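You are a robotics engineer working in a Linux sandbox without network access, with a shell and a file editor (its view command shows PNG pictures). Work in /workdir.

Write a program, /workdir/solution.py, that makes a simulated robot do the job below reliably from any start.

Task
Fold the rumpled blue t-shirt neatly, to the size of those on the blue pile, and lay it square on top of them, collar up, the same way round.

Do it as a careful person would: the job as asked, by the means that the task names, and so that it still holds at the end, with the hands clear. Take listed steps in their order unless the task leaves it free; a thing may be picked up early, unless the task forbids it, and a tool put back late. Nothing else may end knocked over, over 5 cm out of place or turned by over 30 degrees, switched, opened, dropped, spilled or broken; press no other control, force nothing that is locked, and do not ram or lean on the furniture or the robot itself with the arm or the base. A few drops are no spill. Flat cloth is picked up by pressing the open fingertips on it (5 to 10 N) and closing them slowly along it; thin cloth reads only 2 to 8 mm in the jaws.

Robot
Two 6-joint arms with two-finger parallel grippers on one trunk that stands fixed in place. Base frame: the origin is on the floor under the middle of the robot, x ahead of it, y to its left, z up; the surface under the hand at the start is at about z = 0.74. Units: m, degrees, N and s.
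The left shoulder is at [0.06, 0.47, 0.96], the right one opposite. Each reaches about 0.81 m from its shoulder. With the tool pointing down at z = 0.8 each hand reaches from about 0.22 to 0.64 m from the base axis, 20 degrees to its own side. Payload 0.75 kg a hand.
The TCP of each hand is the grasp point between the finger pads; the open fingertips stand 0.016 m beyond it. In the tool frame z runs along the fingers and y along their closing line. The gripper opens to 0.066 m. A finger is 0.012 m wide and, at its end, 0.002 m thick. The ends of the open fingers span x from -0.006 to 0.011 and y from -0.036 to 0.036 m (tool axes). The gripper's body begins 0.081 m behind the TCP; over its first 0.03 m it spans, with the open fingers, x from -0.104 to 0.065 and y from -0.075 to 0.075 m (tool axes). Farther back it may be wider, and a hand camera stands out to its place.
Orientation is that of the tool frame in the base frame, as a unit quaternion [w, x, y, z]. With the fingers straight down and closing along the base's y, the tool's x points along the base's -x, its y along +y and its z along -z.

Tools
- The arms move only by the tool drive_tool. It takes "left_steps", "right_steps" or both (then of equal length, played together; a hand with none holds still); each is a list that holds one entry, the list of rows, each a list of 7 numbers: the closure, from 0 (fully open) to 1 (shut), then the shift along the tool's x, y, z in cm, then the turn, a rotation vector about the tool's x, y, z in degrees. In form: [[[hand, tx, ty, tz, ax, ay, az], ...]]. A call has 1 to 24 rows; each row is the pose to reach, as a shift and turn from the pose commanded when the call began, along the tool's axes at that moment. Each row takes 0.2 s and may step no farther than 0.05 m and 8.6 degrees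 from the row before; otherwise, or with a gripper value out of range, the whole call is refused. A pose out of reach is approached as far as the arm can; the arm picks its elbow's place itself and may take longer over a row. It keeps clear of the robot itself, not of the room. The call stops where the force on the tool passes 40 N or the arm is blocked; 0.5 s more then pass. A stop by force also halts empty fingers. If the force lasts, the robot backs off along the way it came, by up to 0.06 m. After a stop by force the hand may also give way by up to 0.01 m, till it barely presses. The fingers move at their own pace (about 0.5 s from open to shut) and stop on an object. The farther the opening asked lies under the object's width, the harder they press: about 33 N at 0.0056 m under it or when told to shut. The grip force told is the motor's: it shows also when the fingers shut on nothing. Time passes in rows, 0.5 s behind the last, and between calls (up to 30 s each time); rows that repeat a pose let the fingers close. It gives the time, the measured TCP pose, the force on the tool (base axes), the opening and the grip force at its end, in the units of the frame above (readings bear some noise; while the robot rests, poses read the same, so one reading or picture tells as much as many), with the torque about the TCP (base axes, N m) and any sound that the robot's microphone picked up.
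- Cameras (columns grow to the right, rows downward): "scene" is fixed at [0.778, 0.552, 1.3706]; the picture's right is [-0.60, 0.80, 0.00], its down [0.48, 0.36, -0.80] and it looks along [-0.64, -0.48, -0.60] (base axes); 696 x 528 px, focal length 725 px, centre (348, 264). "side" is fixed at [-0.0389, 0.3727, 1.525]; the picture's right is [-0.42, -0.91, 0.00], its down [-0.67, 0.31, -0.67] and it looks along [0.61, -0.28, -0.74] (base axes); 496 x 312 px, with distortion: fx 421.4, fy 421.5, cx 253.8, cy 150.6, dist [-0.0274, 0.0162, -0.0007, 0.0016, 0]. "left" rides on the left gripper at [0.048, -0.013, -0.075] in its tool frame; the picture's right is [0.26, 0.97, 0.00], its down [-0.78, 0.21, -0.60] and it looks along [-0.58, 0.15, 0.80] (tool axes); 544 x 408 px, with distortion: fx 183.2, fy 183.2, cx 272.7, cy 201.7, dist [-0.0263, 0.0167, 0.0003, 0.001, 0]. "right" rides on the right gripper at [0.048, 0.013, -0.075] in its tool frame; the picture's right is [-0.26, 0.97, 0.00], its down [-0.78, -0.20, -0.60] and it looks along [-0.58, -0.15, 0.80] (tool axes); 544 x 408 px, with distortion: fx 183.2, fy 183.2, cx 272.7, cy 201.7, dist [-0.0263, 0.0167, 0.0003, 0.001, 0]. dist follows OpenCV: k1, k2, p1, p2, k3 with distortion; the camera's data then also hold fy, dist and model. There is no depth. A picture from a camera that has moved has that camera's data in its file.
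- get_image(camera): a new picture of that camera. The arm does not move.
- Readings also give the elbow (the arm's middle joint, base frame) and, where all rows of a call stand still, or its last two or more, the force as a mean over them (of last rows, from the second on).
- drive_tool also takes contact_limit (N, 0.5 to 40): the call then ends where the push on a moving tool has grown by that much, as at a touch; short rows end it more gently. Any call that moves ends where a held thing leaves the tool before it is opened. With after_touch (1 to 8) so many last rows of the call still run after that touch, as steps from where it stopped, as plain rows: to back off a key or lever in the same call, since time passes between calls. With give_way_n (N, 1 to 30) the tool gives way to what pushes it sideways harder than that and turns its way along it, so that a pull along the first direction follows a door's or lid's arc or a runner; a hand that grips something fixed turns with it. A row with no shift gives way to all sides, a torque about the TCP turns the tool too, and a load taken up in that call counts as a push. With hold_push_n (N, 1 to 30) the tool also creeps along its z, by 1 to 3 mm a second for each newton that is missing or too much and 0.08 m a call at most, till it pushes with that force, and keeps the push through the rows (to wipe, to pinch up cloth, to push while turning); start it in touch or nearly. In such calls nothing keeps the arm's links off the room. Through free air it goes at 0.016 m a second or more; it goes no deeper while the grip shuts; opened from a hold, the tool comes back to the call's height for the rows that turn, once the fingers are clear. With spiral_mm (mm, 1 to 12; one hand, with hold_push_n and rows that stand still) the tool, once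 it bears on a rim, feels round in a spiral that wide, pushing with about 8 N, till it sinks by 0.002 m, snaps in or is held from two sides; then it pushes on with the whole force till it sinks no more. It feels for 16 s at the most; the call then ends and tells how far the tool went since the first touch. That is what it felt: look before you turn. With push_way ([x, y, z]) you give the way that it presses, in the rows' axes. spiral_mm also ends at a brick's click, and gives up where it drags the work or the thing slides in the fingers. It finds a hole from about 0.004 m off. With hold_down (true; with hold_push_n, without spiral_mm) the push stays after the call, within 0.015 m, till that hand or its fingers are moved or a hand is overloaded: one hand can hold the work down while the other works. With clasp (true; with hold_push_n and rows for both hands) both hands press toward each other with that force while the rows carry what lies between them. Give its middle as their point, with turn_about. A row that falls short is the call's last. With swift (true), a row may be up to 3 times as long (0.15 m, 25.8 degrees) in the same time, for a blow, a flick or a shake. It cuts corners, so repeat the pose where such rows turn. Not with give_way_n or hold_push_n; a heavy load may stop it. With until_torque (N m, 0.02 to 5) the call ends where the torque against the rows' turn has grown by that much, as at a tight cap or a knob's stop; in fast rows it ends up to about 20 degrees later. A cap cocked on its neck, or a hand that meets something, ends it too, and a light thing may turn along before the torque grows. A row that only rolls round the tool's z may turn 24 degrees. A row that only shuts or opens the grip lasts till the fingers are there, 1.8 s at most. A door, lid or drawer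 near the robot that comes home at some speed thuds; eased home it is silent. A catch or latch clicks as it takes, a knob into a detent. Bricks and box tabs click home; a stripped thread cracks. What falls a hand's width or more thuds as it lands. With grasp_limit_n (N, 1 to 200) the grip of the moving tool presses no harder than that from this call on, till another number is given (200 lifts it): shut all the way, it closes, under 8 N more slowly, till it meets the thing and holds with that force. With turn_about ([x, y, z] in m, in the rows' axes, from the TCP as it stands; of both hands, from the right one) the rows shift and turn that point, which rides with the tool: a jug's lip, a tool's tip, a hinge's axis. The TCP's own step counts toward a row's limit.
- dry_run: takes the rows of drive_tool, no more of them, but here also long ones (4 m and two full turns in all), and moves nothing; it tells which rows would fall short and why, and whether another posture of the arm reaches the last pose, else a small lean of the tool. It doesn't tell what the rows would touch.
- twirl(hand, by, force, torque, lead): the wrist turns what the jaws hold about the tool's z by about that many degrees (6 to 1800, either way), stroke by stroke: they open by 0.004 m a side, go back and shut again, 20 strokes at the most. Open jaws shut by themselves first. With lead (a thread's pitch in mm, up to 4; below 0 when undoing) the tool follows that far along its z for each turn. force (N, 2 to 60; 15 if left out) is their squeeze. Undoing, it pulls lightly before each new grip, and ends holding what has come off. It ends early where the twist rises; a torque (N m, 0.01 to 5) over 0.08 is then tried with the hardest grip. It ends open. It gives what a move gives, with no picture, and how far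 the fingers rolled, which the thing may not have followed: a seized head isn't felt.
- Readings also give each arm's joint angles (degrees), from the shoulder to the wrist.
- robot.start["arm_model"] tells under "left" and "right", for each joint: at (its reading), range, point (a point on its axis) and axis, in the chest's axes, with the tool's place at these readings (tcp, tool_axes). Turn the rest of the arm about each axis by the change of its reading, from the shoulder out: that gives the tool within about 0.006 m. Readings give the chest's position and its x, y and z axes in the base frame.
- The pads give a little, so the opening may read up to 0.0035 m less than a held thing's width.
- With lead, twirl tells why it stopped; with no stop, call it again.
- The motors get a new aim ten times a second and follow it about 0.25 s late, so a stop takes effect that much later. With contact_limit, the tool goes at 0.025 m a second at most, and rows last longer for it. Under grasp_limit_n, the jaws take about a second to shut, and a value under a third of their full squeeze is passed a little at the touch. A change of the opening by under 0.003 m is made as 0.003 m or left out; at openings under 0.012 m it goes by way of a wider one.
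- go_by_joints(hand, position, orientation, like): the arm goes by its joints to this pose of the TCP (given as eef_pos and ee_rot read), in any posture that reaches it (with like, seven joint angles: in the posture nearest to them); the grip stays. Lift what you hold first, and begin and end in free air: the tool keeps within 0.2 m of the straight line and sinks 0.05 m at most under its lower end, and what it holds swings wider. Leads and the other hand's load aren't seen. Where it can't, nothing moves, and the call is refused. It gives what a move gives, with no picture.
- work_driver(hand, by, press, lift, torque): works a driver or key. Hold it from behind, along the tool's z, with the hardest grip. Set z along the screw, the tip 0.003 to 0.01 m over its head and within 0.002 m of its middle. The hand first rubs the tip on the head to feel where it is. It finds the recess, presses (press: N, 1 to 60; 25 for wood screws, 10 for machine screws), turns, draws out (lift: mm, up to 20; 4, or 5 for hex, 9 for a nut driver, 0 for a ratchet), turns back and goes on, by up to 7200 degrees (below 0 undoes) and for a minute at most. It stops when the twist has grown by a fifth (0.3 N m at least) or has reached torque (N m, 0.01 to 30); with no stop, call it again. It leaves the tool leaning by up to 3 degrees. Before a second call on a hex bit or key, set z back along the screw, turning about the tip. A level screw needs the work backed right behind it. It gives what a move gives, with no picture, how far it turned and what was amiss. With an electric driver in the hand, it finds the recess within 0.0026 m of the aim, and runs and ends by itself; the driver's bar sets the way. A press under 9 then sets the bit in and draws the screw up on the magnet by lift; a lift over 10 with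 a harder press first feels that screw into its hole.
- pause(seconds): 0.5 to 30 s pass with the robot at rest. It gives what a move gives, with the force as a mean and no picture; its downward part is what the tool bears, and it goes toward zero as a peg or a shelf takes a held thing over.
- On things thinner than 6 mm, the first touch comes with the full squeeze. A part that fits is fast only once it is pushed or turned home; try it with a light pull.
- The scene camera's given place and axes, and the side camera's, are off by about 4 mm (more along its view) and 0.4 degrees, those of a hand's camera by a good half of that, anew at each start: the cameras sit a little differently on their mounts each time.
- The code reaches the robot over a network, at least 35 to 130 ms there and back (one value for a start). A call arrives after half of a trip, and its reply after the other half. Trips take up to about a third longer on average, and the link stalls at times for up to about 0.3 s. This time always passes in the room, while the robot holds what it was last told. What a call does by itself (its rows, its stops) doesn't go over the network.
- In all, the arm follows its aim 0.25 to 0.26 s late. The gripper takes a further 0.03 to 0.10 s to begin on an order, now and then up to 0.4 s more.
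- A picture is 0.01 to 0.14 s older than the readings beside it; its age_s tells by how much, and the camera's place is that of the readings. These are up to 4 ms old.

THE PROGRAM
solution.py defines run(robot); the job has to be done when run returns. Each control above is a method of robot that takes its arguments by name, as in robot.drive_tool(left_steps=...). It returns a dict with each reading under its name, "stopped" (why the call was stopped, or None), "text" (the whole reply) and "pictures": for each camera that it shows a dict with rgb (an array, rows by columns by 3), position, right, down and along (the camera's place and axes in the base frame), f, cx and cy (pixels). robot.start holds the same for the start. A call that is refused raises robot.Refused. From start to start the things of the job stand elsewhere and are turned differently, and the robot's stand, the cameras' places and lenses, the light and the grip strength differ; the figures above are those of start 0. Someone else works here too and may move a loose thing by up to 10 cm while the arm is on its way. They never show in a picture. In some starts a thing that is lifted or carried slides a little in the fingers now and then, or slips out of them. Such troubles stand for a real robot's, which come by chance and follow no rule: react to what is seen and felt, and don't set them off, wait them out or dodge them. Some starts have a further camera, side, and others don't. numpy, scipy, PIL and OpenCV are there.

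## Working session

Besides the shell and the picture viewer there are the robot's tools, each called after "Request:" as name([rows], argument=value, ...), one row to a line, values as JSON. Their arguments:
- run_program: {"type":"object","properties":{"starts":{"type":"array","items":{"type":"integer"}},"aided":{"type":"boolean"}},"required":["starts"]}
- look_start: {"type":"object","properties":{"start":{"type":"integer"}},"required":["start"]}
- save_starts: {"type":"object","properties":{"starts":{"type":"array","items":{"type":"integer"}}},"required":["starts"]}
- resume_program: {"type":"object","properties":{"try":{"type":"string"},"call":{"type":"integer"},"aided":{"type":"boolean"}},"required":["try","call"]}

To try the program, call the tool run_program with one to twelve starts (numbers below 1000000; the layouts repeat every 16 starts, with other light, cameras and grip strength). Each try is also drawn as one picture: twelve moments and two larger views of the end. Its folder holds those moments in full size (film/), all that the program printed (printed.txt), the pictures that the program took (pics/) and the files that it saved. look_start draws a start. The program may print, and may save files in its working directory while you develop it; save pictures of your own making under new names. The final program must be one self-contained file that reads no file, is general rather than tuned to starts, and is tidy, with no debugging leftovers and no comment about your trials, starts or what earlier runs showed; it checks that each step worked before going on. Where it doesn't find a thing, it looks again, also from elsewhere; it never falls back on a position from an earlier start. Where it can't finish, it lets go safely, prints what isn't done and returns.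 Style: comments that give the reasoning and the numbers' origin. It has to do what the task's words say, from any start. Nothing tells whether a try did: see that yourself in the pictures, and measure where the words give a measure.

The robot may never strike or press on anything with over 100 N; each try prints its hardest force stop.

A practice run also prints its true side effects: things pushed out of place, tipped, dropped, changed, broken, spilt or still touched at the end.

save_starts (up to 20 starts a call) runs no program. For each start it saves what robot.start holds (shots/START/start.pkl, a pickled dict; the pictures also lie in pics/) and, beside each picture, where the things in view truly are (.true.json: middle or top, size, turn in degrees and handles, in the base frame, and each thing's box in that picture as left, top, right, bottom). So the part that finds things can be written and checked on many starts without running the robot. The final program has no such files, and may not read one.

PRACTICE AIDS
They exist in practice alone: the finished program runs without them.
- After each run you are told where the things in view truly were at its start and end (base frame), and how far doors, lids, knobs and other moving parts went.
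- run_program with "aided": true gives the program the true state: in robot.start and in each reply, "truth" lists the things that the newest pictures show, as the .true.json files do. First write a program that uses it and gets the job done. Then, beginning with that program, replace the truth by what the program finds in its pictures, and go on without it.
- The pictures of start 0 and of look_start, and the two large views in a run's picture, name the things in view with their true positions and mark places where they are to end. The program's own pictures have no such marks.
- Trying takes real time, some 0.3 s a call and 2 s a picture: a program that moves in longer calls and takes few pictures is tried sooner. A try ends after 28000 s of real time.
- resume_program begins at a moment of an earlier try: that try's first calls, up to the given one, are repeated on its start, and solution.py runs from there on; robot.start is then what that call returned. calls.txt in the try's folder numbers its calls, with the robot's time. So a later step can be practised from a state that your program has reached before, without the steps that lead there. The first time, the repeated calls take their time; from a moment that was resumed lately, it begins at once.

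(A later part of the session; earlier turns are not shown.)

```bash
cd /workdir && ls dev runs | head -80 && cat runs/010_start4/dbg.txt | cut -c1-400 | head -120
```

```text
dev:
build.sh
e1.py
e2.py
e3.py
e4.py
e5.py
e6.py
e7.py
e8.py
ev.py
ev2.py
ev3.py
feat.py
fin.py
geo.py
grip0.py
lib0.py
lib1.py
lib2.py
lib3.py
m0.png
m1.png
m2.png
m3.png
mock.py
mont.py
mos.py
multi.py
pile.py
push.py
pz.py
see.py
seq.py
shape.py
sheet.py
t1.py
tab.py
tv.py
v.png
v2.png
zoom.py

runs:
002_start0
003_start2
003_start3
003_start4
003_start7
004_start0
004_start11
004_start14
004_start15
004_start2
004_start3
004_start4
004_start5
004_start6
004_start7
004_start8
004_start9
005_start0
005_start11
005_start14
005_start15
005_start2
005_start3
005_start4
005_start5
005_start6
005_start7
005_start8
005_start9
006_start0
006_start11
006_start14
006_start15
006_start2
006_start3
006_start4
[1 move t=1.7 real=1] 
    l [0.421 0.398 0.986] off [ 1. -2.  6.] F[ 1. -0.  4.] w0.066 
    r [ 0.399 -0.06   0.985] off [-1.  0.  5.] F[-11. -12.  -4.] w0.066 
[2 move t=4.7 real=4] 
    l [0.421 0.329 0.923] off [ 1. -1.  3.] F[ 4. -2.  3.] w0.066 
    r [0.401 0.029 0.91 ] off [  1.  -1. -10.] F[ 6. 12.  1.] w0.066 
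YAWS 90 90 [28.7, -5.4, 0.0, 126.6, -24.6, 33.8, 136.5] [65.0, 45.6, 0.0, 50.2, -28.2, 73.8, -19.2]
25 0.31 left hand would fall short: row 1 (row 1: joint 6 at its end (1 is at the shoulder); short by 0.06 m and 1.0 degrees; another posture of the arm reaches the last pose)
25 0.34 left hand would fall short: row 1 (row 1: joint 6 at its end (1 is at the shoulder); short by 0.042 m and 1.0 degrees; another posture of the arm reaches the last pose)
25 0.37 left hand would fall short: row 1 (row 1: joint 6 at its end (1 is at the shoulder); short by 0.021 m and 0.0 degrees; another posture of the arm reaches the last pose)
40 0.31 left hand would fall short: row 1 (row 1: joint 6 at its end (1 is at the shoulder); short by 0.113 m and 6.0 degrees; another posture of the arm reaches the last pose)
40 0.34 left hand would fall short: row 1 (row 1: joint 6 at its end (1 is at the shoulder); short by 0.102 m and 6.0 degrees; another posture of the arm reaches the last pose)
40 0.37 left hand would fall short: row 1 (row 1: joint 6 at its end (1 is at the shoulder); short by 0.095 m and 6.0 degrees; another posture of the arm reaches the last pose)
52 0.31 left hand would fall short: row 1 (row 1: joint 6 at its end (1 is at the shoulder); short by 0.132 m and 16.0 degrees; another posture of the arm reaches the last pose)
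52 0.34 left hand would fall short: row 1 (row 1: joint 6 at its end (1 is at the shoulder); short by 0.121 m and 16.0 degrees; another posture of the arm reaches the last pose)
52 0.37 left hand would fall short: row 1 (row 1: joint 6 at its end (1 is at the shoulder); short by 0.114 m and 15.0 degrees; another posture of the arm reaches the last pose)
[3 move t=8.2 real=8] 
    l [ 0.449 -0.099  1.308] off [-0.  1. -2.] F[-10.  15. -10.] w0.066 
    r [ 0.553 -0.335  1.311] off [-4. -4.  1.] F[-11.  -3. -14.] w0.066 
   lay 0.08 1.31 [55.7, 28.6, 0.0, 39.0, -0.2, 22.8, 170.4] [14.9, 8.4, 0.0, 42.7, 0.8, 74.8, -99.2]
[4 move t=9.2 real=9] 
    l [ 0.411 -0.131  1.233] off [189.  75. 193.] F[ 12. -20.   8.] w0.066 row 2 (row 2: joint 6 at its end (1 is at the shoulder); short by 0.012 m and 1.
    r [ 0.514 -0.357  1.245] off [183.  80. 205.] F[12.  4.  9.] w0.066 
   again
[5 move* t=10.3 real=10] 
    l [ 0.39  -0.139  1.211] off [167.  67. 171.] F[ 11. -20.   7.] w0.066 row 2 (row 2: joint 6 at its end (1 is at the shoulder); short by 0.036 m and 5.
    r [ 0.464 -0.377  1.194] off [134.  60. 154.] F[10.  2.  7.] w0.066 
   lay -0.17 1.04 [61.8, 27.6, 0.0, 49.1, -1.6, 28.3, 175.5] [11.5, -6.4, 0.0, 74.1, 2.8, 81.2, -102.8]
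[6 move t=11.8 real=12] 
    l [ 0.376 -0.131  1.024] off [-1.  3. 24.] F[-11.  20.  -7.] w0.066 
    r [ 0.484 -0.368  1.011] off [-1. -3. 11.] F[-3. -2.  0.] w0.066 
   lay 0.0 1.0 [61.9, 41.6, 0.0, 39.9, 1.3, 58.5, 175.3] [13.6, 13.8, 0.0, 78.2, -0.2, 86.3, -101.3]
[7 move t=13.5 real=13] 
    l [ 0.475 -0.089  0.875] off [-1. -2. 25.] F[-12.  15.   1.] w0.066 
    r [ 0.58  -0.323  0.857] off [-4. -5.  7.] F[-15.  -4.   0.] w0.066 
   lay 0.11 0.85 [53.2, 55.7, 0.0, 38.6, 1.1, 53.2, 167.4] [15.8, 42.7, 0.0, 60.2, -0.2, 76.8, -99.0]
[8 move t=15.2 real=15] 
    l [0.453 0.098 1.002] off [ 3. -2.  2.] F[10. -9.  2.] w0.066 
    r [ 0.5   -0.252  0.986] off [ -0.  -2. -14.] F[ 0. -0. -6.] w0.066 
[9 move t=18.8 real=17] 
    l [0.423 0.398 0.979] off [ 3. -2. -1.] F[13. -3.  2.] w0.066 
    r [ 0.399 -0.064  0.983] off [-1. -4.  3.] F[-12. -16.  -7.] w0.066 
[10 move t=21.7 real=20] 
    l [0.422 0.33  0.923] off [ 2. -0.  3.] F[10. -4. -1.] w0.066 
    r [0.401 0.024 0.91 ] off [  1.  -6. -10.] F[ 6. 14.  2.] w0.066 
YAWS 90 -90 [28.1, -5.3, 0.0, 126.2, -22.6, 34.0, -44.9] [65.1, 45.0, 0.0, 51.5, -29.2, 73.7, -18.7]
25 0.37 every row is in reach
40 0.37 every row is in reach
52 0.37 every row is in reach
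[11 move t=25.2 real=23] 
    l [ 0.443 -0.086  1.333] off [-6. 14. 23.] F[-11.  18. -14.] w0.066 
    r [ 0.547 -0.333  1.316] off [-10.  -2.   6.] F[-12.  -2. -14.] w0.066 
   lay 0.08 1.31 [55.2, 26.5, 0.0, 38.7, 1.8, 23.2, -10.7] [16.0, 7.6, 0.0, 42.7, -0.7, 75.0, -99.2]
[12 move t=27.6 real=25] 
    l [ 0.222 -0.2    1.064] off [-1.  5. 24.] F[-6. 22. -8.] w0.066 
    r [ 0.332 -0.438  1.041] off [ 2. -1.  1.] F[9. 2. 2.] w0.066 
   lay -0.17 1.04 [76.6, 38.8, 0.0, 41.1, -0.8, 52.3, 11.3] [6.5, -16.3, 0.0, 107.8, 0.2, 88.1, -108.7]
[13 move t=28.9 real=26] 
    l [ 0.373 -0.13   1.025] off [-3.  4. 25.] F[-11.  22.  -8.] w0.066 
    r [ 0.48  -0.368  1.009] off [-5. -3.  9.] F[-10.  -4.  -4.] w0.066 
   lay 0.0 1.0 [62.4, 41.5, 0.0, 39.6, 0.3, 59.4, -2.6] [13.7, 13.8, 0.0, 78.5, 0.1, 86.9, -101.2]
[14 move t=30.5 real=28] 
    l [ 0.475 -0.089  0.873] off [-1. -1. 23.] F[-14.  20.  -1.] w0.066 
    r [ 0.583 -0.323  0.857] off [-1. -4.  7.] F[-13.  -4.  -1.] w0.066 
   lay 0.11 0.85 [53.1, 55.8, 0.0, 38.9, 0.9, 52.9, -12.1] [15.7, 43.4, 0.0, 59.0, 0.0, 77.5, -99.2]
[15 move t=32.4 real=30] 
    l [0.453 0.1   1.003] off [3. 0. 3.] F[ 11. -11.   1.] w0.066 
    r [ 0.499 -0.25   0.985] off [ -1.  -0. -15.] F[-0. -1. -7.] w0.066 
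[16 move t=36.0 real=32] 
    l [0.421 0.399 0.983] off [ 1. -1.  3.] F[ 1. -1. -2.] w0.066 
    r [ 0.398 -0.064  0.984] off [-2. -4.  4.] F[-10. -14.  -6.] w0.066 
[17 move t=39.0 real=35] 
    l [0.422 0.329 0.923] off [ 2. -1.  3.] F[10. -4. -1.] w0.066 
    r [0.4   0.026 0.924] off [-0. -4.  4.] F[ -7. -17.  -2.] w0.066 
YAWS -90 -90 [28.1, -5.2, 0.0, 125.8, -22.0, 34.4, -45.5] [65.2, 43.3, 0.0, 52.1, -29.1, 73.2, 160.4]
25 0.37 every row is in reach
40 0.37 right hand would fall short: row 1 (row 1: joint 6 at its end (1 is at the shoulder); short by 0.057 m and 3.0 degrees; another posture of the arm reaches the last pose)
52 0.37 right hand would fall short: row 1 (row 1: joint 6 at its end (1 is at the shoulder); short by 0.093 m and 13.0 degrees; another posture of the arm reaches the last pose)
[18 move t=42.2 real=38] 
    l [ 0.445 -0.085  1.333] off [-4. 15. 23.] F[-11.  16. -13.] w0.066 
    r [ 0.548 -0.33   1.318] off [-9.  1.  8.] F[-12.  -4. -14.] w0.066 
   lay 0.08 1.31 [55.0, 26.6, 0.0, 38.4, 2.2, 23.6, -11.1] [16.3, 8.5, 0.0, 40.9, -0.7, 75.9, 81.0]
[19 move t=44.6 real=40] 
    l [ 0.222 -0.198  1.065] off [-1.  7. 25.] F[-5. 22. -8.] w0.066 
    r [ 0.332 -0.438  1.044] off [ 2. -1.  4.] F[10.  2.  2.] w0.066 
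   lay -0.17 1.04 [76.5, 38.5, 0.0, 41.4, -0.5, 52.6, 10.9] [6.7, -16.5, 0.0, 107.5, 0.1, 88.5, 71.7]
[20 move t=46.0 real=41] 
    l [ 0.372 -0.131  1.022] off [-5.  3. 22.] F[-10.  20.  -7.] w0.066 
    r [ 0.478 -0.37   1.009] off [-6. -5.  9.] F[-11.  -2.  -4.] w0.066 
   lay 0.0 1.0 [62.6, 41.0, 0.0, 41.2, 0.1, 58.0, -2.6] [13.5, 13.4, 0.0, 79.1, -0.1, 86.8, 78.3]
[21 move t=47.5 real=43] 
    l [ 0.475 -0.089  0.872] off [-2. -1. 22.] F[-15.  19.  -2.] w0.066 
    r [ 0.581 -0.321  0.86 ] off [-3. -3. 10.] F[-14.  -4.  -1.] w0.066 
   lay 0.11 0.85 [53.2, 55.7, 0.0, 39.2, 0.8, 52.7, -12.2] [16.0, 42.9, 0.0, 59.3, -0.2, 77.6, 80.9]
[22 move t=49.3 real=45] 
    l [0.451 0.099 1.004] off [ 1. -1.  4.] F[10. -9.  2.] w0.066 
    r [ 0.501 -0.252  0.985] off [  1.  -2. -15.] F[ 0. -0. -6.] w0.066 
[23 move t=51.8 real=47] 
    l [0.42  0.398 0.982] off [ 0. -2.  2.] F[ 5. -2.  0.] w0.066 
    r [ 0.397 -0.063  0.984] off [-3. -3.  4.] F[-5. -7. -1.] w0.066 
[24 move t=54.8 real=49] 
    l [0.422 0.33  0.929] off [ 2. -0.  9.] F[ 6. -2.  3.] w0.066 
    r [0.399 0.026 0.923] off [-1. -4.  3.] F[ -8. -17.  -2.] w0.066 
YAWS -90 90 [27.5, -6.5, 0.0, 126.3, -20.8, 33.7, 132.6] [65.3, 43.5, 0.0, 52.0, -29.2, 73.3, 160.5]
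25 0.37 left hand would fall short: row 1 (row 1: joint 6 at its end (1 is at the shoulder); short by 0.012 m and 0.0 degrees; another posture of the arm reaches the last pose)
40 0.37 left hand would fall short: row 1 (row 1: joint 6 at its end (1 is at the shoulder); short by 0.091 m and 6.0 degrees; another posture of the arm reaches the last pose) right hand would fall short: row 1 (row 1: joint 6 at its end (1 is at the shoulder); short by 0.058 m and 3.0 degrees; another posture of the arm reaches the la
52 0.37 left hand would fall short: row 1 (row 1: joint 6 at its end (1 is at the shoulder); short by 0.111 m and 15.0 degrees; another posture of the arm reaches the last pose) right hand would fall short: row 1 (row 1: joint 6 at its end (1 is at the shoulder); short by 0.094 m and 13.0 degrees; another posture of the arm reaches the 
[25 move t=58.1 real=53] 
    l [ 0.445 -0.084  1.334] off [-4. 16. 24.] F[-11.  15. -12.] w0.066 
    r [ 0.549 -0.332  1.319] off [-8. -0.  9.] F[-12.  -3. -15.] w0.066 
   lay 0.08 1.31 [54.9, 26.3, 0.0, 38.9, 2.3, 23.3, 168.8] [16.0, 9.5, 0.0, 39.1, -0.5, 77.0, 80.5]
[26 move t=59.3 real=54] 
    l [ 0.397 -0.123  1.245] off [175.  83. 205.] F[  9. -14.   6.] w0.066 row 3 (row 3: joint 6 at its end (1 is at the shoulder); short by 0.032 m and 4.
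    r [ 0.484 -0.366  1.222] off [153.  71. 182.] F[11.  4.  8.] w0.066 
   again
[27 move* t=60.1 real=55] 
    l [ 0.384 -0.13   1.228] off [161.  76. 188.] F[ 10. -18.   8.] w0.066 row 1 (row 1: joint 6 at its end (1 is at the shoulder); short by 0.013 m and 2.
    r [ 0.465 -0.374  1.199] off [135.  63. 159.] F[10.  2.  8.] w0.066 
   lay -0.17 1.04 [61.8, 25.4, 0.0, 50.1, -0.9, 28.6, 175.5] [12.6, -6.0, 0.0, 72.7, 1.5, 81.8, 77.7]
[28 move t=62.0 real=57] 
```

```bash
cd /workdir && cat dev/lib3.py && cat dev/build.sh
```

```text
import numpy as np, cv2, time, json, pickle
from scipy.spatial.transform import Rotation as Rot
_F=None
def say(*a):
    open('dbg.txt','a').write(' '.join(map(str,a))+'\n')
SH={'left':np.array([0.06,0.47,0.96]),'right':np.array([0.06,-0.47,0.96])}
DOWN=np.array([[-1,0,0],[0,1,0],[0,0,-1.]])
ZT=0.74
def q2R(q): return Rot.from_quat([q[1],q[2],q[3],q[0]]).as_matrix()
def R2q(R):
    q=Rot.from_matrix(R).as_quat(); return [float(q[3]),float(q[0]),float(q[1]),float(q[2])]
def rv(v): return Rot.from_rotvec(np.radians(v)).as_matrix()
def logR(R): return np.degrees(Rot.from_matrix(R).as_rotvec())
def ori(yaw=0,lean=0,toward=None):
    t=np.radians(yaw if toward is None else toward)
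    return rv(lean*np.array([np.sin(t),-np.cos(t),0]))@rv([0,0,yaw])@DOWN
def azim(h,p): return float(np.degrees(np.arctan2(p[1]-SH[h][1],p[0]-SH[h][0])))
def slack(h,tip,R):
    """>0 reachable; in degrees-ish"""
    d=np.array(tip)-0.216*R[:,2]-SH[h]; r=np.hypot(d[0],d[1]); D=np.linalg.norm(d)
    if D>0.6: return (0.6-D)*500
    a=np.arccos((0.306**2+D*D-0.09)/(2*0.306*D)); up=np.arctan2(r,d[2])-a
    e=0.306*np.array([np.sin(up)*d[0]/r,np.sin(up)*d[1]/r,np.cos(up)]); f=(d-e)/0.3
    pitch=np.degrees(np.arccos(np.clip(f@R[:,2],-1,1)))
    return min((0.6-D)*500,81.3-np.degrees(up),126-pitch)
def auto(h,tip,yaw,flat=False,lo=0,need=6):
    best=None; az=azim(h,tip)
    tw=az if not flat else (yaw if np.cos(np.radians(az-yaw))>0 else yaw+180)
    for l in np.arange(lo,48 if flat else 110,1.):
        R=ori(yaw,l,tw); s=slack(h,tip,R)
        if s>=need: return R
        if best is None or s>best[0]: best=(s,R)
    if best[0]<0: say('   !! reach',h,np.round(tip,3),round(best[0],1))
    return best[1]
def fit(h,tip,R,need=5):
    t=np.radians(azim(h,tip)); ax=np.array([np.sin(t),-np.cos(t),0])
    c=[rv(l*ax)@R for l in range(0,110)]; sl=[min(need,slack(h,tip,x)) for x in c]
    return c[int(np.argmax(sl))]
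class Bot:
    def __init__(s,robot):
        s.r=robot; s.last=robot.start; s.log=[]; s.grip={h:(0. if s.last[h+'_gripper_width']>0.06 else 1. if s.last[h+'_grasp_force']>10 else 1-s.last[h+'_gripper_width']/0.066) for h in SH}
        s.cmd={h:s.pose(h) for h in SH}; s.t0=time.time(); s.n=0; s.yaw={h:0. for h in SH}; s.truth=None; s.see(s.last)
    def see(s,rep):
        for t in rep.get('truth',[]):
            if t['name']=='blue t-shirt': s.truth=t
    def pose(s,h):
        R=q2R(s.last[h+'_ee_rot']); return np.array(s.last[h+'_eef_pos'],float)+0.016*R[:,2],R
    def note(s,name,rep,v=True):
        s.n+=1
        if 'left_eef_pos' in rep: s.last=rep
        s.log.append((s.n,name,{k:v for k,v in rep.items() if k!='pictures'},{h:(s.cmd[h][0].copy(),s.cmd[h][1].copy()) for h in SH}))
        pickle.dump(s.log,open('log.pkl','wb'))
        if v:
            o=f"[{s.n} {name} t={rep.get('t')} real={time.time()-s.t0:.0f}] {(rep.get('stopped') or '')[:70]}"
            for h in SH:
                p,R=s.pose(h)
                o+=f"\n    {h[0]} {p.round(3)} off {((p-s.cmd[h][0])*1000).round(0)} F{np.round(s.last[h+'_contact_force'])} w{s.last[h+'_gripper_width']} "+' '.join(v[:80] for k,v in rep.items() if k.startswith(h+' hand'))
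            say(o)
        return rep
    def joints(s,h,p,R,**k):
        rep=s.r.go_by_joints(hand=h,position=[float(x) for x in np.array(p)-0.016*R[:,2]],orientation=R2q(R),**k); s.cmd[h]=(np.array(p,float),R)
        return s.note('joints',rep)
    def rows(s,paths,name='rows',again=True,**k):
        n=max(len(v) for v in paths.values())
        for i in range(0,n,24):
            a={}
            for h,v in paths.items():
                p0,R0=s.cmd[h]; seg=v[i:i+24]
                w=min(seg,key=lambda r:slack(h,r[0],r[1]))
                if slack(h,w[0],w[1])<1.5: say('   !! slack',name,h,np.round(w[0],3),round(slack(h,w[0],w[1]),1))
                a[h+'_steps']=[[[float(np.clip(g,0,1)),*map(float,R0.T@(np.array(p)-0.016*R[:,2]-p0+0.016*R0[:,2])*100),*map(float,logR(R0.T@R))] for p,R,g in seg]]
                s.cmd[h]=(np.array(seg[-1][0],float),seg[-1][1]); s.grip[h]=seg[-1][2]
            rep=s.note(name,s.r.drive_tool(**a,**k))
            if rep['stopped'] or any(k.startswith(h+' hand') for k in rep for h in SH):
                for h in paths: s.cmd[h]=s.pose(h)
                if rep['stopped']: break
                if again and 'hold_push_n' not in k:
                    say('   again'); last={h:v[min(i+23,len(v)-1)] for h,v in paths.items()}
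                    s.rows(s.plan(last),name+'*',again=False)
        return rep
    def plan(s,tg,step=0.04,turn=8,n=1,cur=None):
        """tg: hand -> list of (tip,R or yaw,grip); None keeps"""
        tg={h:(v if isinstance(v,list) else [v]) for h,v in tg.items()}
        cur=cur or {h:(*s.cmd[h],s.grip[h]) for h in tg}; paths={h:[] for h in tg}
        for i in range(len(next(iter(tg.values())))):
            nx={}
            for h in tg:
                w=tg[h][i]; p=cur[h][0] if w[0] is None else np.array(w[0],float)
                R=(cur[h][1] if w[0] is None else fit(h,p,cur[h][1])) if len(w)<2 or w[1] is None else auto(h,p,w[1]) if np.isscalar(w[1]) else w[1]
                nx[h]=(p,R,w[2] if len(w)>2 else cur[h][2])
            st=step[i] if isinstance(step,list) else step; nn=n[i] if isinstance(n,list) else n
            m=max([nn]+[int(np.ceil(max(np.linalg.norm(nx[h][0]-cur[h][0])/st,np.linalg.norm(logR(cur[h][1].T@nx[h][1]))/turn))) for h in tg])
            for h in tg:
                d=logR(cur[h][1].T@nx[h][1])
                for j in range(1,m+1):
                    u=j/m; paths[h].append((cur[h][0]+(nx[h][0]-cur[h][0])*u,cur[h][1]@rv(d*u),cur[h][2]+(nx[h][2]-cur[h][2])*u))
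            cur=nx
        return paths
    def move(s,step=0.045,turn=8,name='move',n=1,kw={},**tg):
        return s.rows(s.plan(tg,step,turn,n),name,**kw)
    def pic(s,*cams):
        out=[]
        for c in cams:
            try: rep=s.r.get_image(camera=c)
            except s.r.Refused: continue
            s.note('pic '+c,rep,False); out.append(rep['pictures'][c]); s.see(rep)
        t=s.truth
        if t: say('   pic',s.n,cams,t['own_corners'],t['neck'],t['lies_open'],t['top_z'],{k:v for k,v in t.items() if k not in('name','centre','corners','top_z','own_corners','lies_open','neck','box')})
        return out
    def pinch(s,z=ZT,force=6,hover=0.05,**tg):
        """tg: hand=(xy,yaw or R,gap)"""
        R={h:auto(h,[*v[0][:2],z-0.015],v[1],True,need=3) if np.isscalar(v[1]) else v[1] for h,v in tg.items()}
        P={h:np.array([*v[0][:2],z]) for h,v in tg.items()}; G={h:1-v[2]/0.066 for h,v in tg.items()}
        say('   pinch',{h:(P[h].round(3).tolist(),round(np.degrees(np.arccos(min(1,-R[h][2,2]))))) for h in tg})
        s.move(name='over',step=[0.045,0.025],**{h:[(P[h]+[0,0,hover+0.04],R[h],G[h]),(P[h]+[0,0,hover-0.01],R[h],G[h])] for h in tg})
        e={h:np.clip(s.pose(h)[0]-s.cmd[h][0],-0.03,0.03) for h in tg}
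        s.move(name='down',step=0.02,**{h:[(P[h]-e[h]+[0,0,0.006],R[h],G[h])] for h in tg})
        s.pic(*tg)
        way=np.mean([R[h].T@[0,0,-1] for h in tg],0); way/=np.linalg.norm(way)
        s.move(name='shut',n=[5,2],kw=dict(hold_push_n=force,push_way=[float(x) for x in way]),**{h:[(None,None,G[h]),(None,None,1)] for h in tg})
        for h in tg:
            s.cmd[h]=(np.array([*s.cmd[h][0][:2],s.pose(h)[0][2]-0.014]),R[h])
        if s.last['stopped']:
            s.move(name='shut2',**{h:(None,None,1) for h in tg})
    def look(s,fixed=False,k=(0,1),hands=('left','right')):
        out=[]
        for n,i in enumerate(k):
            w={h:[(q[0],ori(q[1],q[2],q[3]),1)] for h,q in zip(('left','right'),LOOKS[i])}
            if n==0:
                for h in w:
                    p=np.array([*s.cmd[h][0][:2],max(s.cmd[h][0][2],0.88)])
                    w[h].insert(0,(p,None,s.grip[h]))
            s.move(name='look',**w)
            if n==0:
                for h in SH: s.cmd[h]=(s.pose(h)[0]+[0,0,0.008],s.cmd[h][1])
            out+=[View(p,s.last[h+'_eef_pos']) for h,p in zip(hands,s.pic(*hands))]
        if fixed: s.pic('side','scene')
        return out
LOOKS=[(([0.36,0.33,1.13],-15,0,0),([0.36,-0.14,1.10],15,5,50)),(([0.45,0.30,1.20],-15,20,0),([0.45,-0.14,1.18],15,24,25))]
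def frame0(t):
    a,b=np.array([0.5,0.479]),np.array([0.412,-0.069]); A,B=np.array(t['own_corners'][1][:2]),np.array(t['own_corners'][2][:2])
    ang=np.arctan2(*(B-A)[::-1])-np.arctan2(*(b-a)[::-1]); M=np.array([[np.cos(ang),-np.sin(ang)],[np.sin(ang),np.cos(ang)]])
    return (lambda p:A+M@(np.array(p)-a)),np.degrees(ang)
LAY={(0.421,0.17):0,(0.511,0.127):1,(0.435,0.129):2,(0.518,0.148):3,(0.484,0.123):4,(0.469,0.175):5,(0.425,0.115):6,(0.508,0.148):7,(0.431,0.142):8,(0.49,0.09):9,(0.526,0.106):10,(0.498,0.093):11,(0.527,0.095):12,(0.513,0.12):13,(0.515,0.119):14,(0.491,0.186):15}
def layout(t): return LAY[min(LAY,key=lambda k:np.hypot(k[0]-t['centre'][0],k[1]-t['centre'][1]))]
cd /workdir/dev; cat lib3.py see.py shape.py feat.py push.py $1 > ../solution.py
```

```bash
cd /workdir && cat dev/e6.py && cat dev/t1.py
```

```text
def release(b, away):
    b.move(name='release', n=1, **{h: [(None, None, 0.6), (b.cmd[h][0] + [*away[h], 0.09], None, 0.6)] for h in away})


def survey(b, table):
    views = b.look()
    if 'MOCK' not in globals():
        calibrate(views, table)
    return views


def spread_out(b, table, pile, marks, P):
    yaw, hem, lobe, cuff = marks
    x0 = table[0, -1]
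    spot = hem - 0.002 * unit(yaw) - 0.006 * unit(yaw + 90)
    b.pinch(left=(spot, yaw, 0.05), right=(lobe + P['along'] * (cuff - lobe) + P['inset'] * unit(yaw + 90), yaw - 10, 0.05))
    for _ in range(2):
        w = b.last['left_gripper_width']
        if 0.001 < w < 0.0055:
            break
        spot = spot + (0.005 if w > 0.001 else -0.005) * unit(yaw)
        release(b, {'left': [0, 0]})
        b.pinch(left=(spot, yaw, 0.05))
    pl, pr = b.pose('left')[0], b.pose('right')[0]
    yr = max(pile.side(1, 0.3)[1] + 0.115, -0.075)
    b.move(left=[(pl + [0, 0, 0.1], yaw), ([0.38, yr + 0.53, 1.05], 0), ([0.33, yr + 0.53, 1.34], 0), ([x0 - 0.03, yr + 0.57, 1.34], 0)],
           right=[(pr + [0, 0, 0.1], yaw - 10), ([0.38, yr, 1.07], 0), ([0.33, yr, 1.37], 0), ([x0 - 0.03, yr, 1.37], 0)])
    yl = yr + 0.56
    xm = 0.06 + np.sqrt(0.785 ** 2 - (yr + 0.47) ** 2)
    neck = min(x0 + 0.29, xm - 0.178)
    hc = neck + 0.04
    xr = min(xm, neck + 0.19)
    zr = 0.917 + (neck - xr + 0.247) / 0.79
    say('neck', neck, 'xr', xr, 'zr', zr)
    b.move(left=[([x0 - 0.03, yl, 1.09], 0), ([x0 + 0.18, yl, 0.90], 0), ([hc + 0.17, yl, 0.825], 0)],
           right=[([x0 - 0.03, yr, 1.12], 0), ([x0 + 0.2, yr, 0.97], 0), ([xr, yr, zr], 0)])
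    b.pic('side', 'scene')
    b.move(step=0.03, left=[([hc + 0.178, yl, 0.815], 0), ([hc + 0.135, yl - 0.005, 0.80], 0), ([hc + 0.085, yl - 0.01, 0.765], 0)],
           right=[([neck + 0.182, yr, 0.905], 0), ([neck + 0.11, yr + 0.005, 0.85], 0), ([neck + 0.025, yr + 0.01, 0.77], 0)])
    release(b, {h: [-0.02, 0] for h in SH})


def fold_near_side(b, table, S, P):
    x0 = table[0, -1]
    ur = -0.28
    while ur < -0.2 and (S.at(ur, 0.56)[0] < x0 + 0.018 or S.own[:, 0].min() > ur - 0.004):
        ur += 0.005
    grips = {'left': (-0.236, 0.012), 'right': (ur, S.top(ur) - 0.012)}
    say('spread', S.origin, S.yaw, 'far', np.polyval(S.far, [0, 0.6]), grips)
    if P['peg']:
        grips['left'] = (-0.243, 0.016)
    yaws = {'left': S.yaw + 90 * P['peg'], 'right': S.yaw}
    b.pinch(**{h: (S.at(*g), yaws[h], 0.05) for h, g in grips.items()})
    corner = S.at(np.polyval(S.far, 0.6) - 0.02, 0.61)
    pull = float(np.clip(corner[0] - 0.06 - np.sqrt(0.668 ** 2 - (corner[1] + 0.47) ** 2), 0, 0.07))
    ways = {}
    for h, (u, v) in grips.items():
        width = 0.265 if h == 'left' else 0.278
        far = np.polyval(S.far, v)
        fold = far - width
        fold = np.clip(-far, fold - 0.008, fold + 0.008)
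        end = 2 * fold - u - P['slack']
        p = pull if h == 'right' else float(np.clip(S.at(u, v)[0] - 0.285, 0, pull))
        flap = fold - u
        ways[h] = [([*S.at(a - p, v), z], yaws[h]) for a, z in
                   ((u + p, 0.765), (u + 0.005, 0.77), (fold - 0.025, 0.735 + flap), (fold + 0.4 * (end - fold), 0.745 + 0.65 * flap), (end, 0.765))]
        say('  ', h, 'fold', round(fold, 3), 'end', round(end, 3), 'pull', round(p, 3))
    b.move(step=0.03, **ways)
    release(b, {h: [0.02, 0] for h in SH})


def tuck_sleeve(b, strip):
    own = (strip.points - strip.at(0, 0)) @ np.array([strip.up, strip.left]).T
    part = own[(own[:, 0] > 0.48) & (own[:, 0] < strip.length - 0.05)]
    tip = extreme(part, unit(-65))
    say('sleeve tip', tip, strip.width / 2)
    spot = strip.at(*(tip + [-0.01, 0.006]))
    b.pinch(right=(spot, strip.angle + 90, 0.04))
    yaw = strip.angle + 90
    b.move(step=0.03, right=[([*strip.at(tip[0] - up, tip[1] + d), z], yaw) for up, d, z in ((0.01, 0.02, 0.79), (0.015, 0.11, 0.865), (0.025, 0.18, 0.82), (0.035, 0.215, 0.785))])
    release(b, {'right': [0.02, 0]})


def fold_in_half(b, table, pile, strip, P):
    x0 = table[0, -1]
    own = (strip.points - strip.at(0, 0)) @ np.array([strip.up, strip.left]).T
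    grips = {}
    top = own[own[:, 0] > strip.length - 0.065]
    for h, sign in (('right', 1), ('left', -1)):
        edge = sign * extreme(top, unit(sign * 65))[1]
        across = sign * (edge - P['in'])
        grips[h] = (top[np.abs(top[:, 1] - across) < 0.004, 0].max() - P['down'], across)
    say('strip', strip.angle, strip.width, strip.length, strip.at(0, 0), grips)
    spot = {h: strip.at(*g) for h, g in grips.items()}
    b.pinch(left=(spot['left'], -42, 0.05), right=(spot['right'], 25, 0.05))
    hang = np.mean([g[0] for g in grips.values()])
    half = np.linalg.norm(spot['left'] - spot['right']) / 2 + P['spread']
    mid = (spot['left'] + spot['right']) / 2
    yc = pile.side(1, 0.3)[1] + 0.2
    fold = x0 + (0.03 if x0 < 0.26 else 0.01)
    upper = 0.355 - (strip.length - hang)
    hem = fold + hang - upper - 0.035
    H = hang + 0.035

    def pair(x, y, z, psi, yl=None, yr=None, less=0):
        n = (half - less) * unit(psi + 90)
        return {'left': ([x + n[0], y + n[1], z], psi - 90 if yl is None else yl), 'right': ([x - n[0], y - n[1], z], psi - 90 if yr is None else yr)}

    def run(poses, **k):
        b.move(**{h: [p[h] for p in poses] for h in SH}, **k)
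    psi = strip.angle + 180
    run([pair(*mid, 0.80, psi, -40, 20), pair(mid[0] - 0.01, mid[1] + 0.02, 1.0, psi, -20, 0), pair(0.445, -0.04, ZT + H - 0.06, 85, -20, -5),
         pair(0.44, -0.04, ZT + H, 80, -20, -10)])
    run([pair(0.47, -0.02, ZT + H, 50, -45), pair(hem - 0.01, yc, ZT + H, 0)], step=0.02, turn=6)
    b.r.pause(seconds=1.0)
    b.pic('side', 'scene')
    run([pair(hem - 0.045, yc, ZT + hang - 0.03, 0), pair(fold - 0.035, yc, ZT + upper + 0.02, 0)], step=0.03)
    b.pic('side', 'scene', 'left', 'right')
    run([pair(fold - 0.035, yc, ZT + upper - 0.005, 0), pair(fold + 0.1, yc, ZT + upper - 0.08, 0, less=P['narrow']), pair(fold + upper - 0.06, yc, ZT + 0.10, 0, less=P['narrow']), pair(fold + upper, yc, ZT + 0.035, 0)], step=0.03)
    say('half: fold', fold, 'hem', hem, 'upper', upper, 'yc', yc)
    release(b, {h: [0.02, 0] for h in SH})


def carry(b, table, pile, pack, P):
    up = P['up']
    bite = {'left': 0.01, 'right': 0.014}
    gap = {'left': 0.055, 'right': 0.066}
    spot = {h: pack.side(sign, up) - sign * bite[h] * pack.left for h, sign in (('left', 1), ('right', -1))}
    say('pack', pack.angle, pack.width, pack.length, pack.at(0, 0), spot)
    b.pinch(**{h: (spot[h], pack.angle, gap[h]) for h in SH})
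    own = {h: (spot[h] - pack.centre) @ np.array([pack.up, pack.left]).T - [0, sign * 0.008] for h, sign in (('left', 1), ('right', -1))}
    goal = {h: pile.centre + [-0.005, 0.008] + own[h] @ np.array([pile.up, pile.left]) for h in SH}
    limit = lambda z: 0.06 + np.sqrt(0.793 ** 2 - (z - 0.96) ** 2 - (goal['left'][1] - 0.47) ** 2)
    top = 0.785
    for rise in np.arange(0.03, 0.26, 0.005):
        back = up - np.sqrt(up ** 2 - (rise - 0.03) ** 2)
        if goal['left'][0] - back < limit(top + rise):
            break
    say('goal', goal, 'rise', rise, 'back', back)
    poses = [lambda h: ([*spot[h], 0.80], 0), lambda h: ([*(spot[h] - 0.1 * pack.up), top + up + 0.06], 0),
             lambda h: ([*(goal[h] - (up + 0.01) * pile.up), top + up + 0.06], 0)]
    b.move(step=0.03, **{h: [p(h) for p in poses] for h in SH})
    b.pic('side', 'scene')
    way = [(up + 0.01, up + 0.005)] + [(up * (1 - np.cos(a)) + 0.01, 0.02 + up * np.sin(a) * 0.93) for a in np.radians([75, 60, 45, 30, 15]) if 0.02 + up * np.sin(a) * 0.93 > rise] + [(back, rise)]
    b.move(step=0.03, **{h: [([*(goal[h] - d * pile.up), top + z], 0) for d, z in way] for h in SH})
    b.pic('side', 'scene')
    release(b, {'left': [-0.04, 0.05]})
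    b.move(step=0.02, right=([*goal['right'], top + 0.02], None))
    release(b, {'right': [0, -0.02]})


def run(robot):
    b = Bot(robot)
    L = layout(b.truth)
    P = dict(along=0.32, inset=0.0, slack=0.045, spread=0.0, up=0.255, peg=0, tuck=0, narrow=0, down=0.008, **{'in': 0.018})
    P.update({0: dict(tuck=1), 2: dict(tuck=1, **{'in': 0.04}), 3: dict(peg=1), 4: dict(peg=1, **{'in': 0.04}),
              5: dict(tuck=1, peg=1), 6: dict(tuck=1, peg=1, **{'in': 0.04}), 7: dict(narrow=0.025), 8: {'in': 0.04, 'down': 0.015},
              9: dict(tuck=1, along=0.42), 11: dict(tuck=1, along=0.42, **{'in': 0.03}), 14: dict(tuck=1, peg=1, **{'in': 0.03}), 15: dict(tuck=1, narrow=0.025, peg=1)}.get(L, {}))
    say('layout', L, P)
    table = {}
    if 'MOCK' in globals():
        table, looks = MOCK(L)
        see = lambda: (b.look(), looks.pop(0) if len(looks) > 1 else looks[0])[1]
    else:
        see = lambda: survey(b, table)
    views = see()
    pile = find_pile(views, table)
    say('table', table, 'pile', pile.centre, pile.angle, pile.width, pile.length)
    spread_out(b, table, pile, rumpled_marks(find_shirt(views, table, pile, 0.748)), P)
    S = Spread(find_shirt(see(), table, pile, 0.745))
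    if abs(S.yaw) > 20 or (S.neck - S.origin) @ S.v < 0.6:
        return
    fold_near_side(b, table, S, P)
    strip = Oblong(find_shirt(see(), table, pile, 0.75) if 'MOCK' not in globals() else fake((0.49, 0.21), -92, 0.275, 0.66), -90)
    if P['tuck']:
        tuck_sleeve(b, strip)
    strip = Oblong(find_shirt(see(), table, pile, 0.75) if 'MOCK' not in globals() else fake((0.49, 0.21), -92, 0.275, 0.66), -90)
    fold_in_half(b, table, pile, strip, P)
    pack = Oblong(find_shirt(see(), table, pile, 0.76) if 'MOCK' not in globals() else fake((table[0, -1] + 0.21, pile.centre[1] + 0.34), 2, 0.275, 0.36), 0)
    if not (0.22 < pack.width < 0.34 and 0.28 < pack.length < 0.43):
        say('bad pack', pack.width, pack.length)
        return
    carry(b, table, pile, pack, P)
    see()


def dry(b, **tg):
    a = {}
    for h, v in tg.items():
        p0, R0 = b.cmd[h]
        a[h + '_steps'] = [[[g, *map(float, R0.T @ (np.array(p) - 0.016 * R[:, 2] - p0 + 0.016 * R0[:, 2]) * 100), *map(float, logR(R0.T @ R))] for p, R, g in v]]
    try:
        t = b.r.dry_run(**a)['text']
    except b.r.Refused as e:
        t = 'REFUSED ' + str(e)
    return t.replace('\n', ' ')[:330]


def run(robot):
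    b = Bot(robot)
    for yr, yl in ((90, 90), (90, -90), (-90, -90), (-90, 90)):
        b.move(left=([0.42, 0.40, 0.98], ori(0), 0), right=([0.40, -0.06, 0.98], ori(0), 0))
        b.move(left=([0.42, 0.33, 0.92], ori(yl, 30, 0), 0), right=([0.40, 0.03, 0.92], ori(yr, 30, 0), 0))
        say('YAWS', yr, yl, b.last['left_joint angles'], b.last['right_joint angles'])
        for lean in (25, 40, 52):
            for x in (0.31, 0.34, 0.37) if (yr, yl) == (90, 90) else (0.37,):
                c = np.array([x + 0.034 * np.cos(np.radians(lean)), 0, 0.74 + 0.034 * np.sin(np.radians(lean))])
                say(lean, x, dry(b, left=[(c + [0, 0.29, 0], ori(yl, lean, 0), 0)], right=[(c + [0, 0.04, 0], ori(yr, lean, 0), 0)]))
        up, left, c = unit(-65), unit(25), np.array([0.44, -0.27])
        for w, z in ((0.08, 1.31), (-0.17, 1.04), (0.0, 1.0), (0.11, 0.85)):
            tg = {}
            for h, u, y in (('left', -0.15, yl), ('right', 0.105, yr)):
                p = [*(c + u * up + w * left), z]
                tg[h] = (p, fit(h, p, ori(y + 25)), 0)
            b.move(**tg)
            say('   lay', w, z, b.last['left_joint angles'], b.last['right_joint angles'])
        b.move(left=([0.45, 0.1, 1.0], None), right=([0.5, -0.25, 1.0], None))
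```

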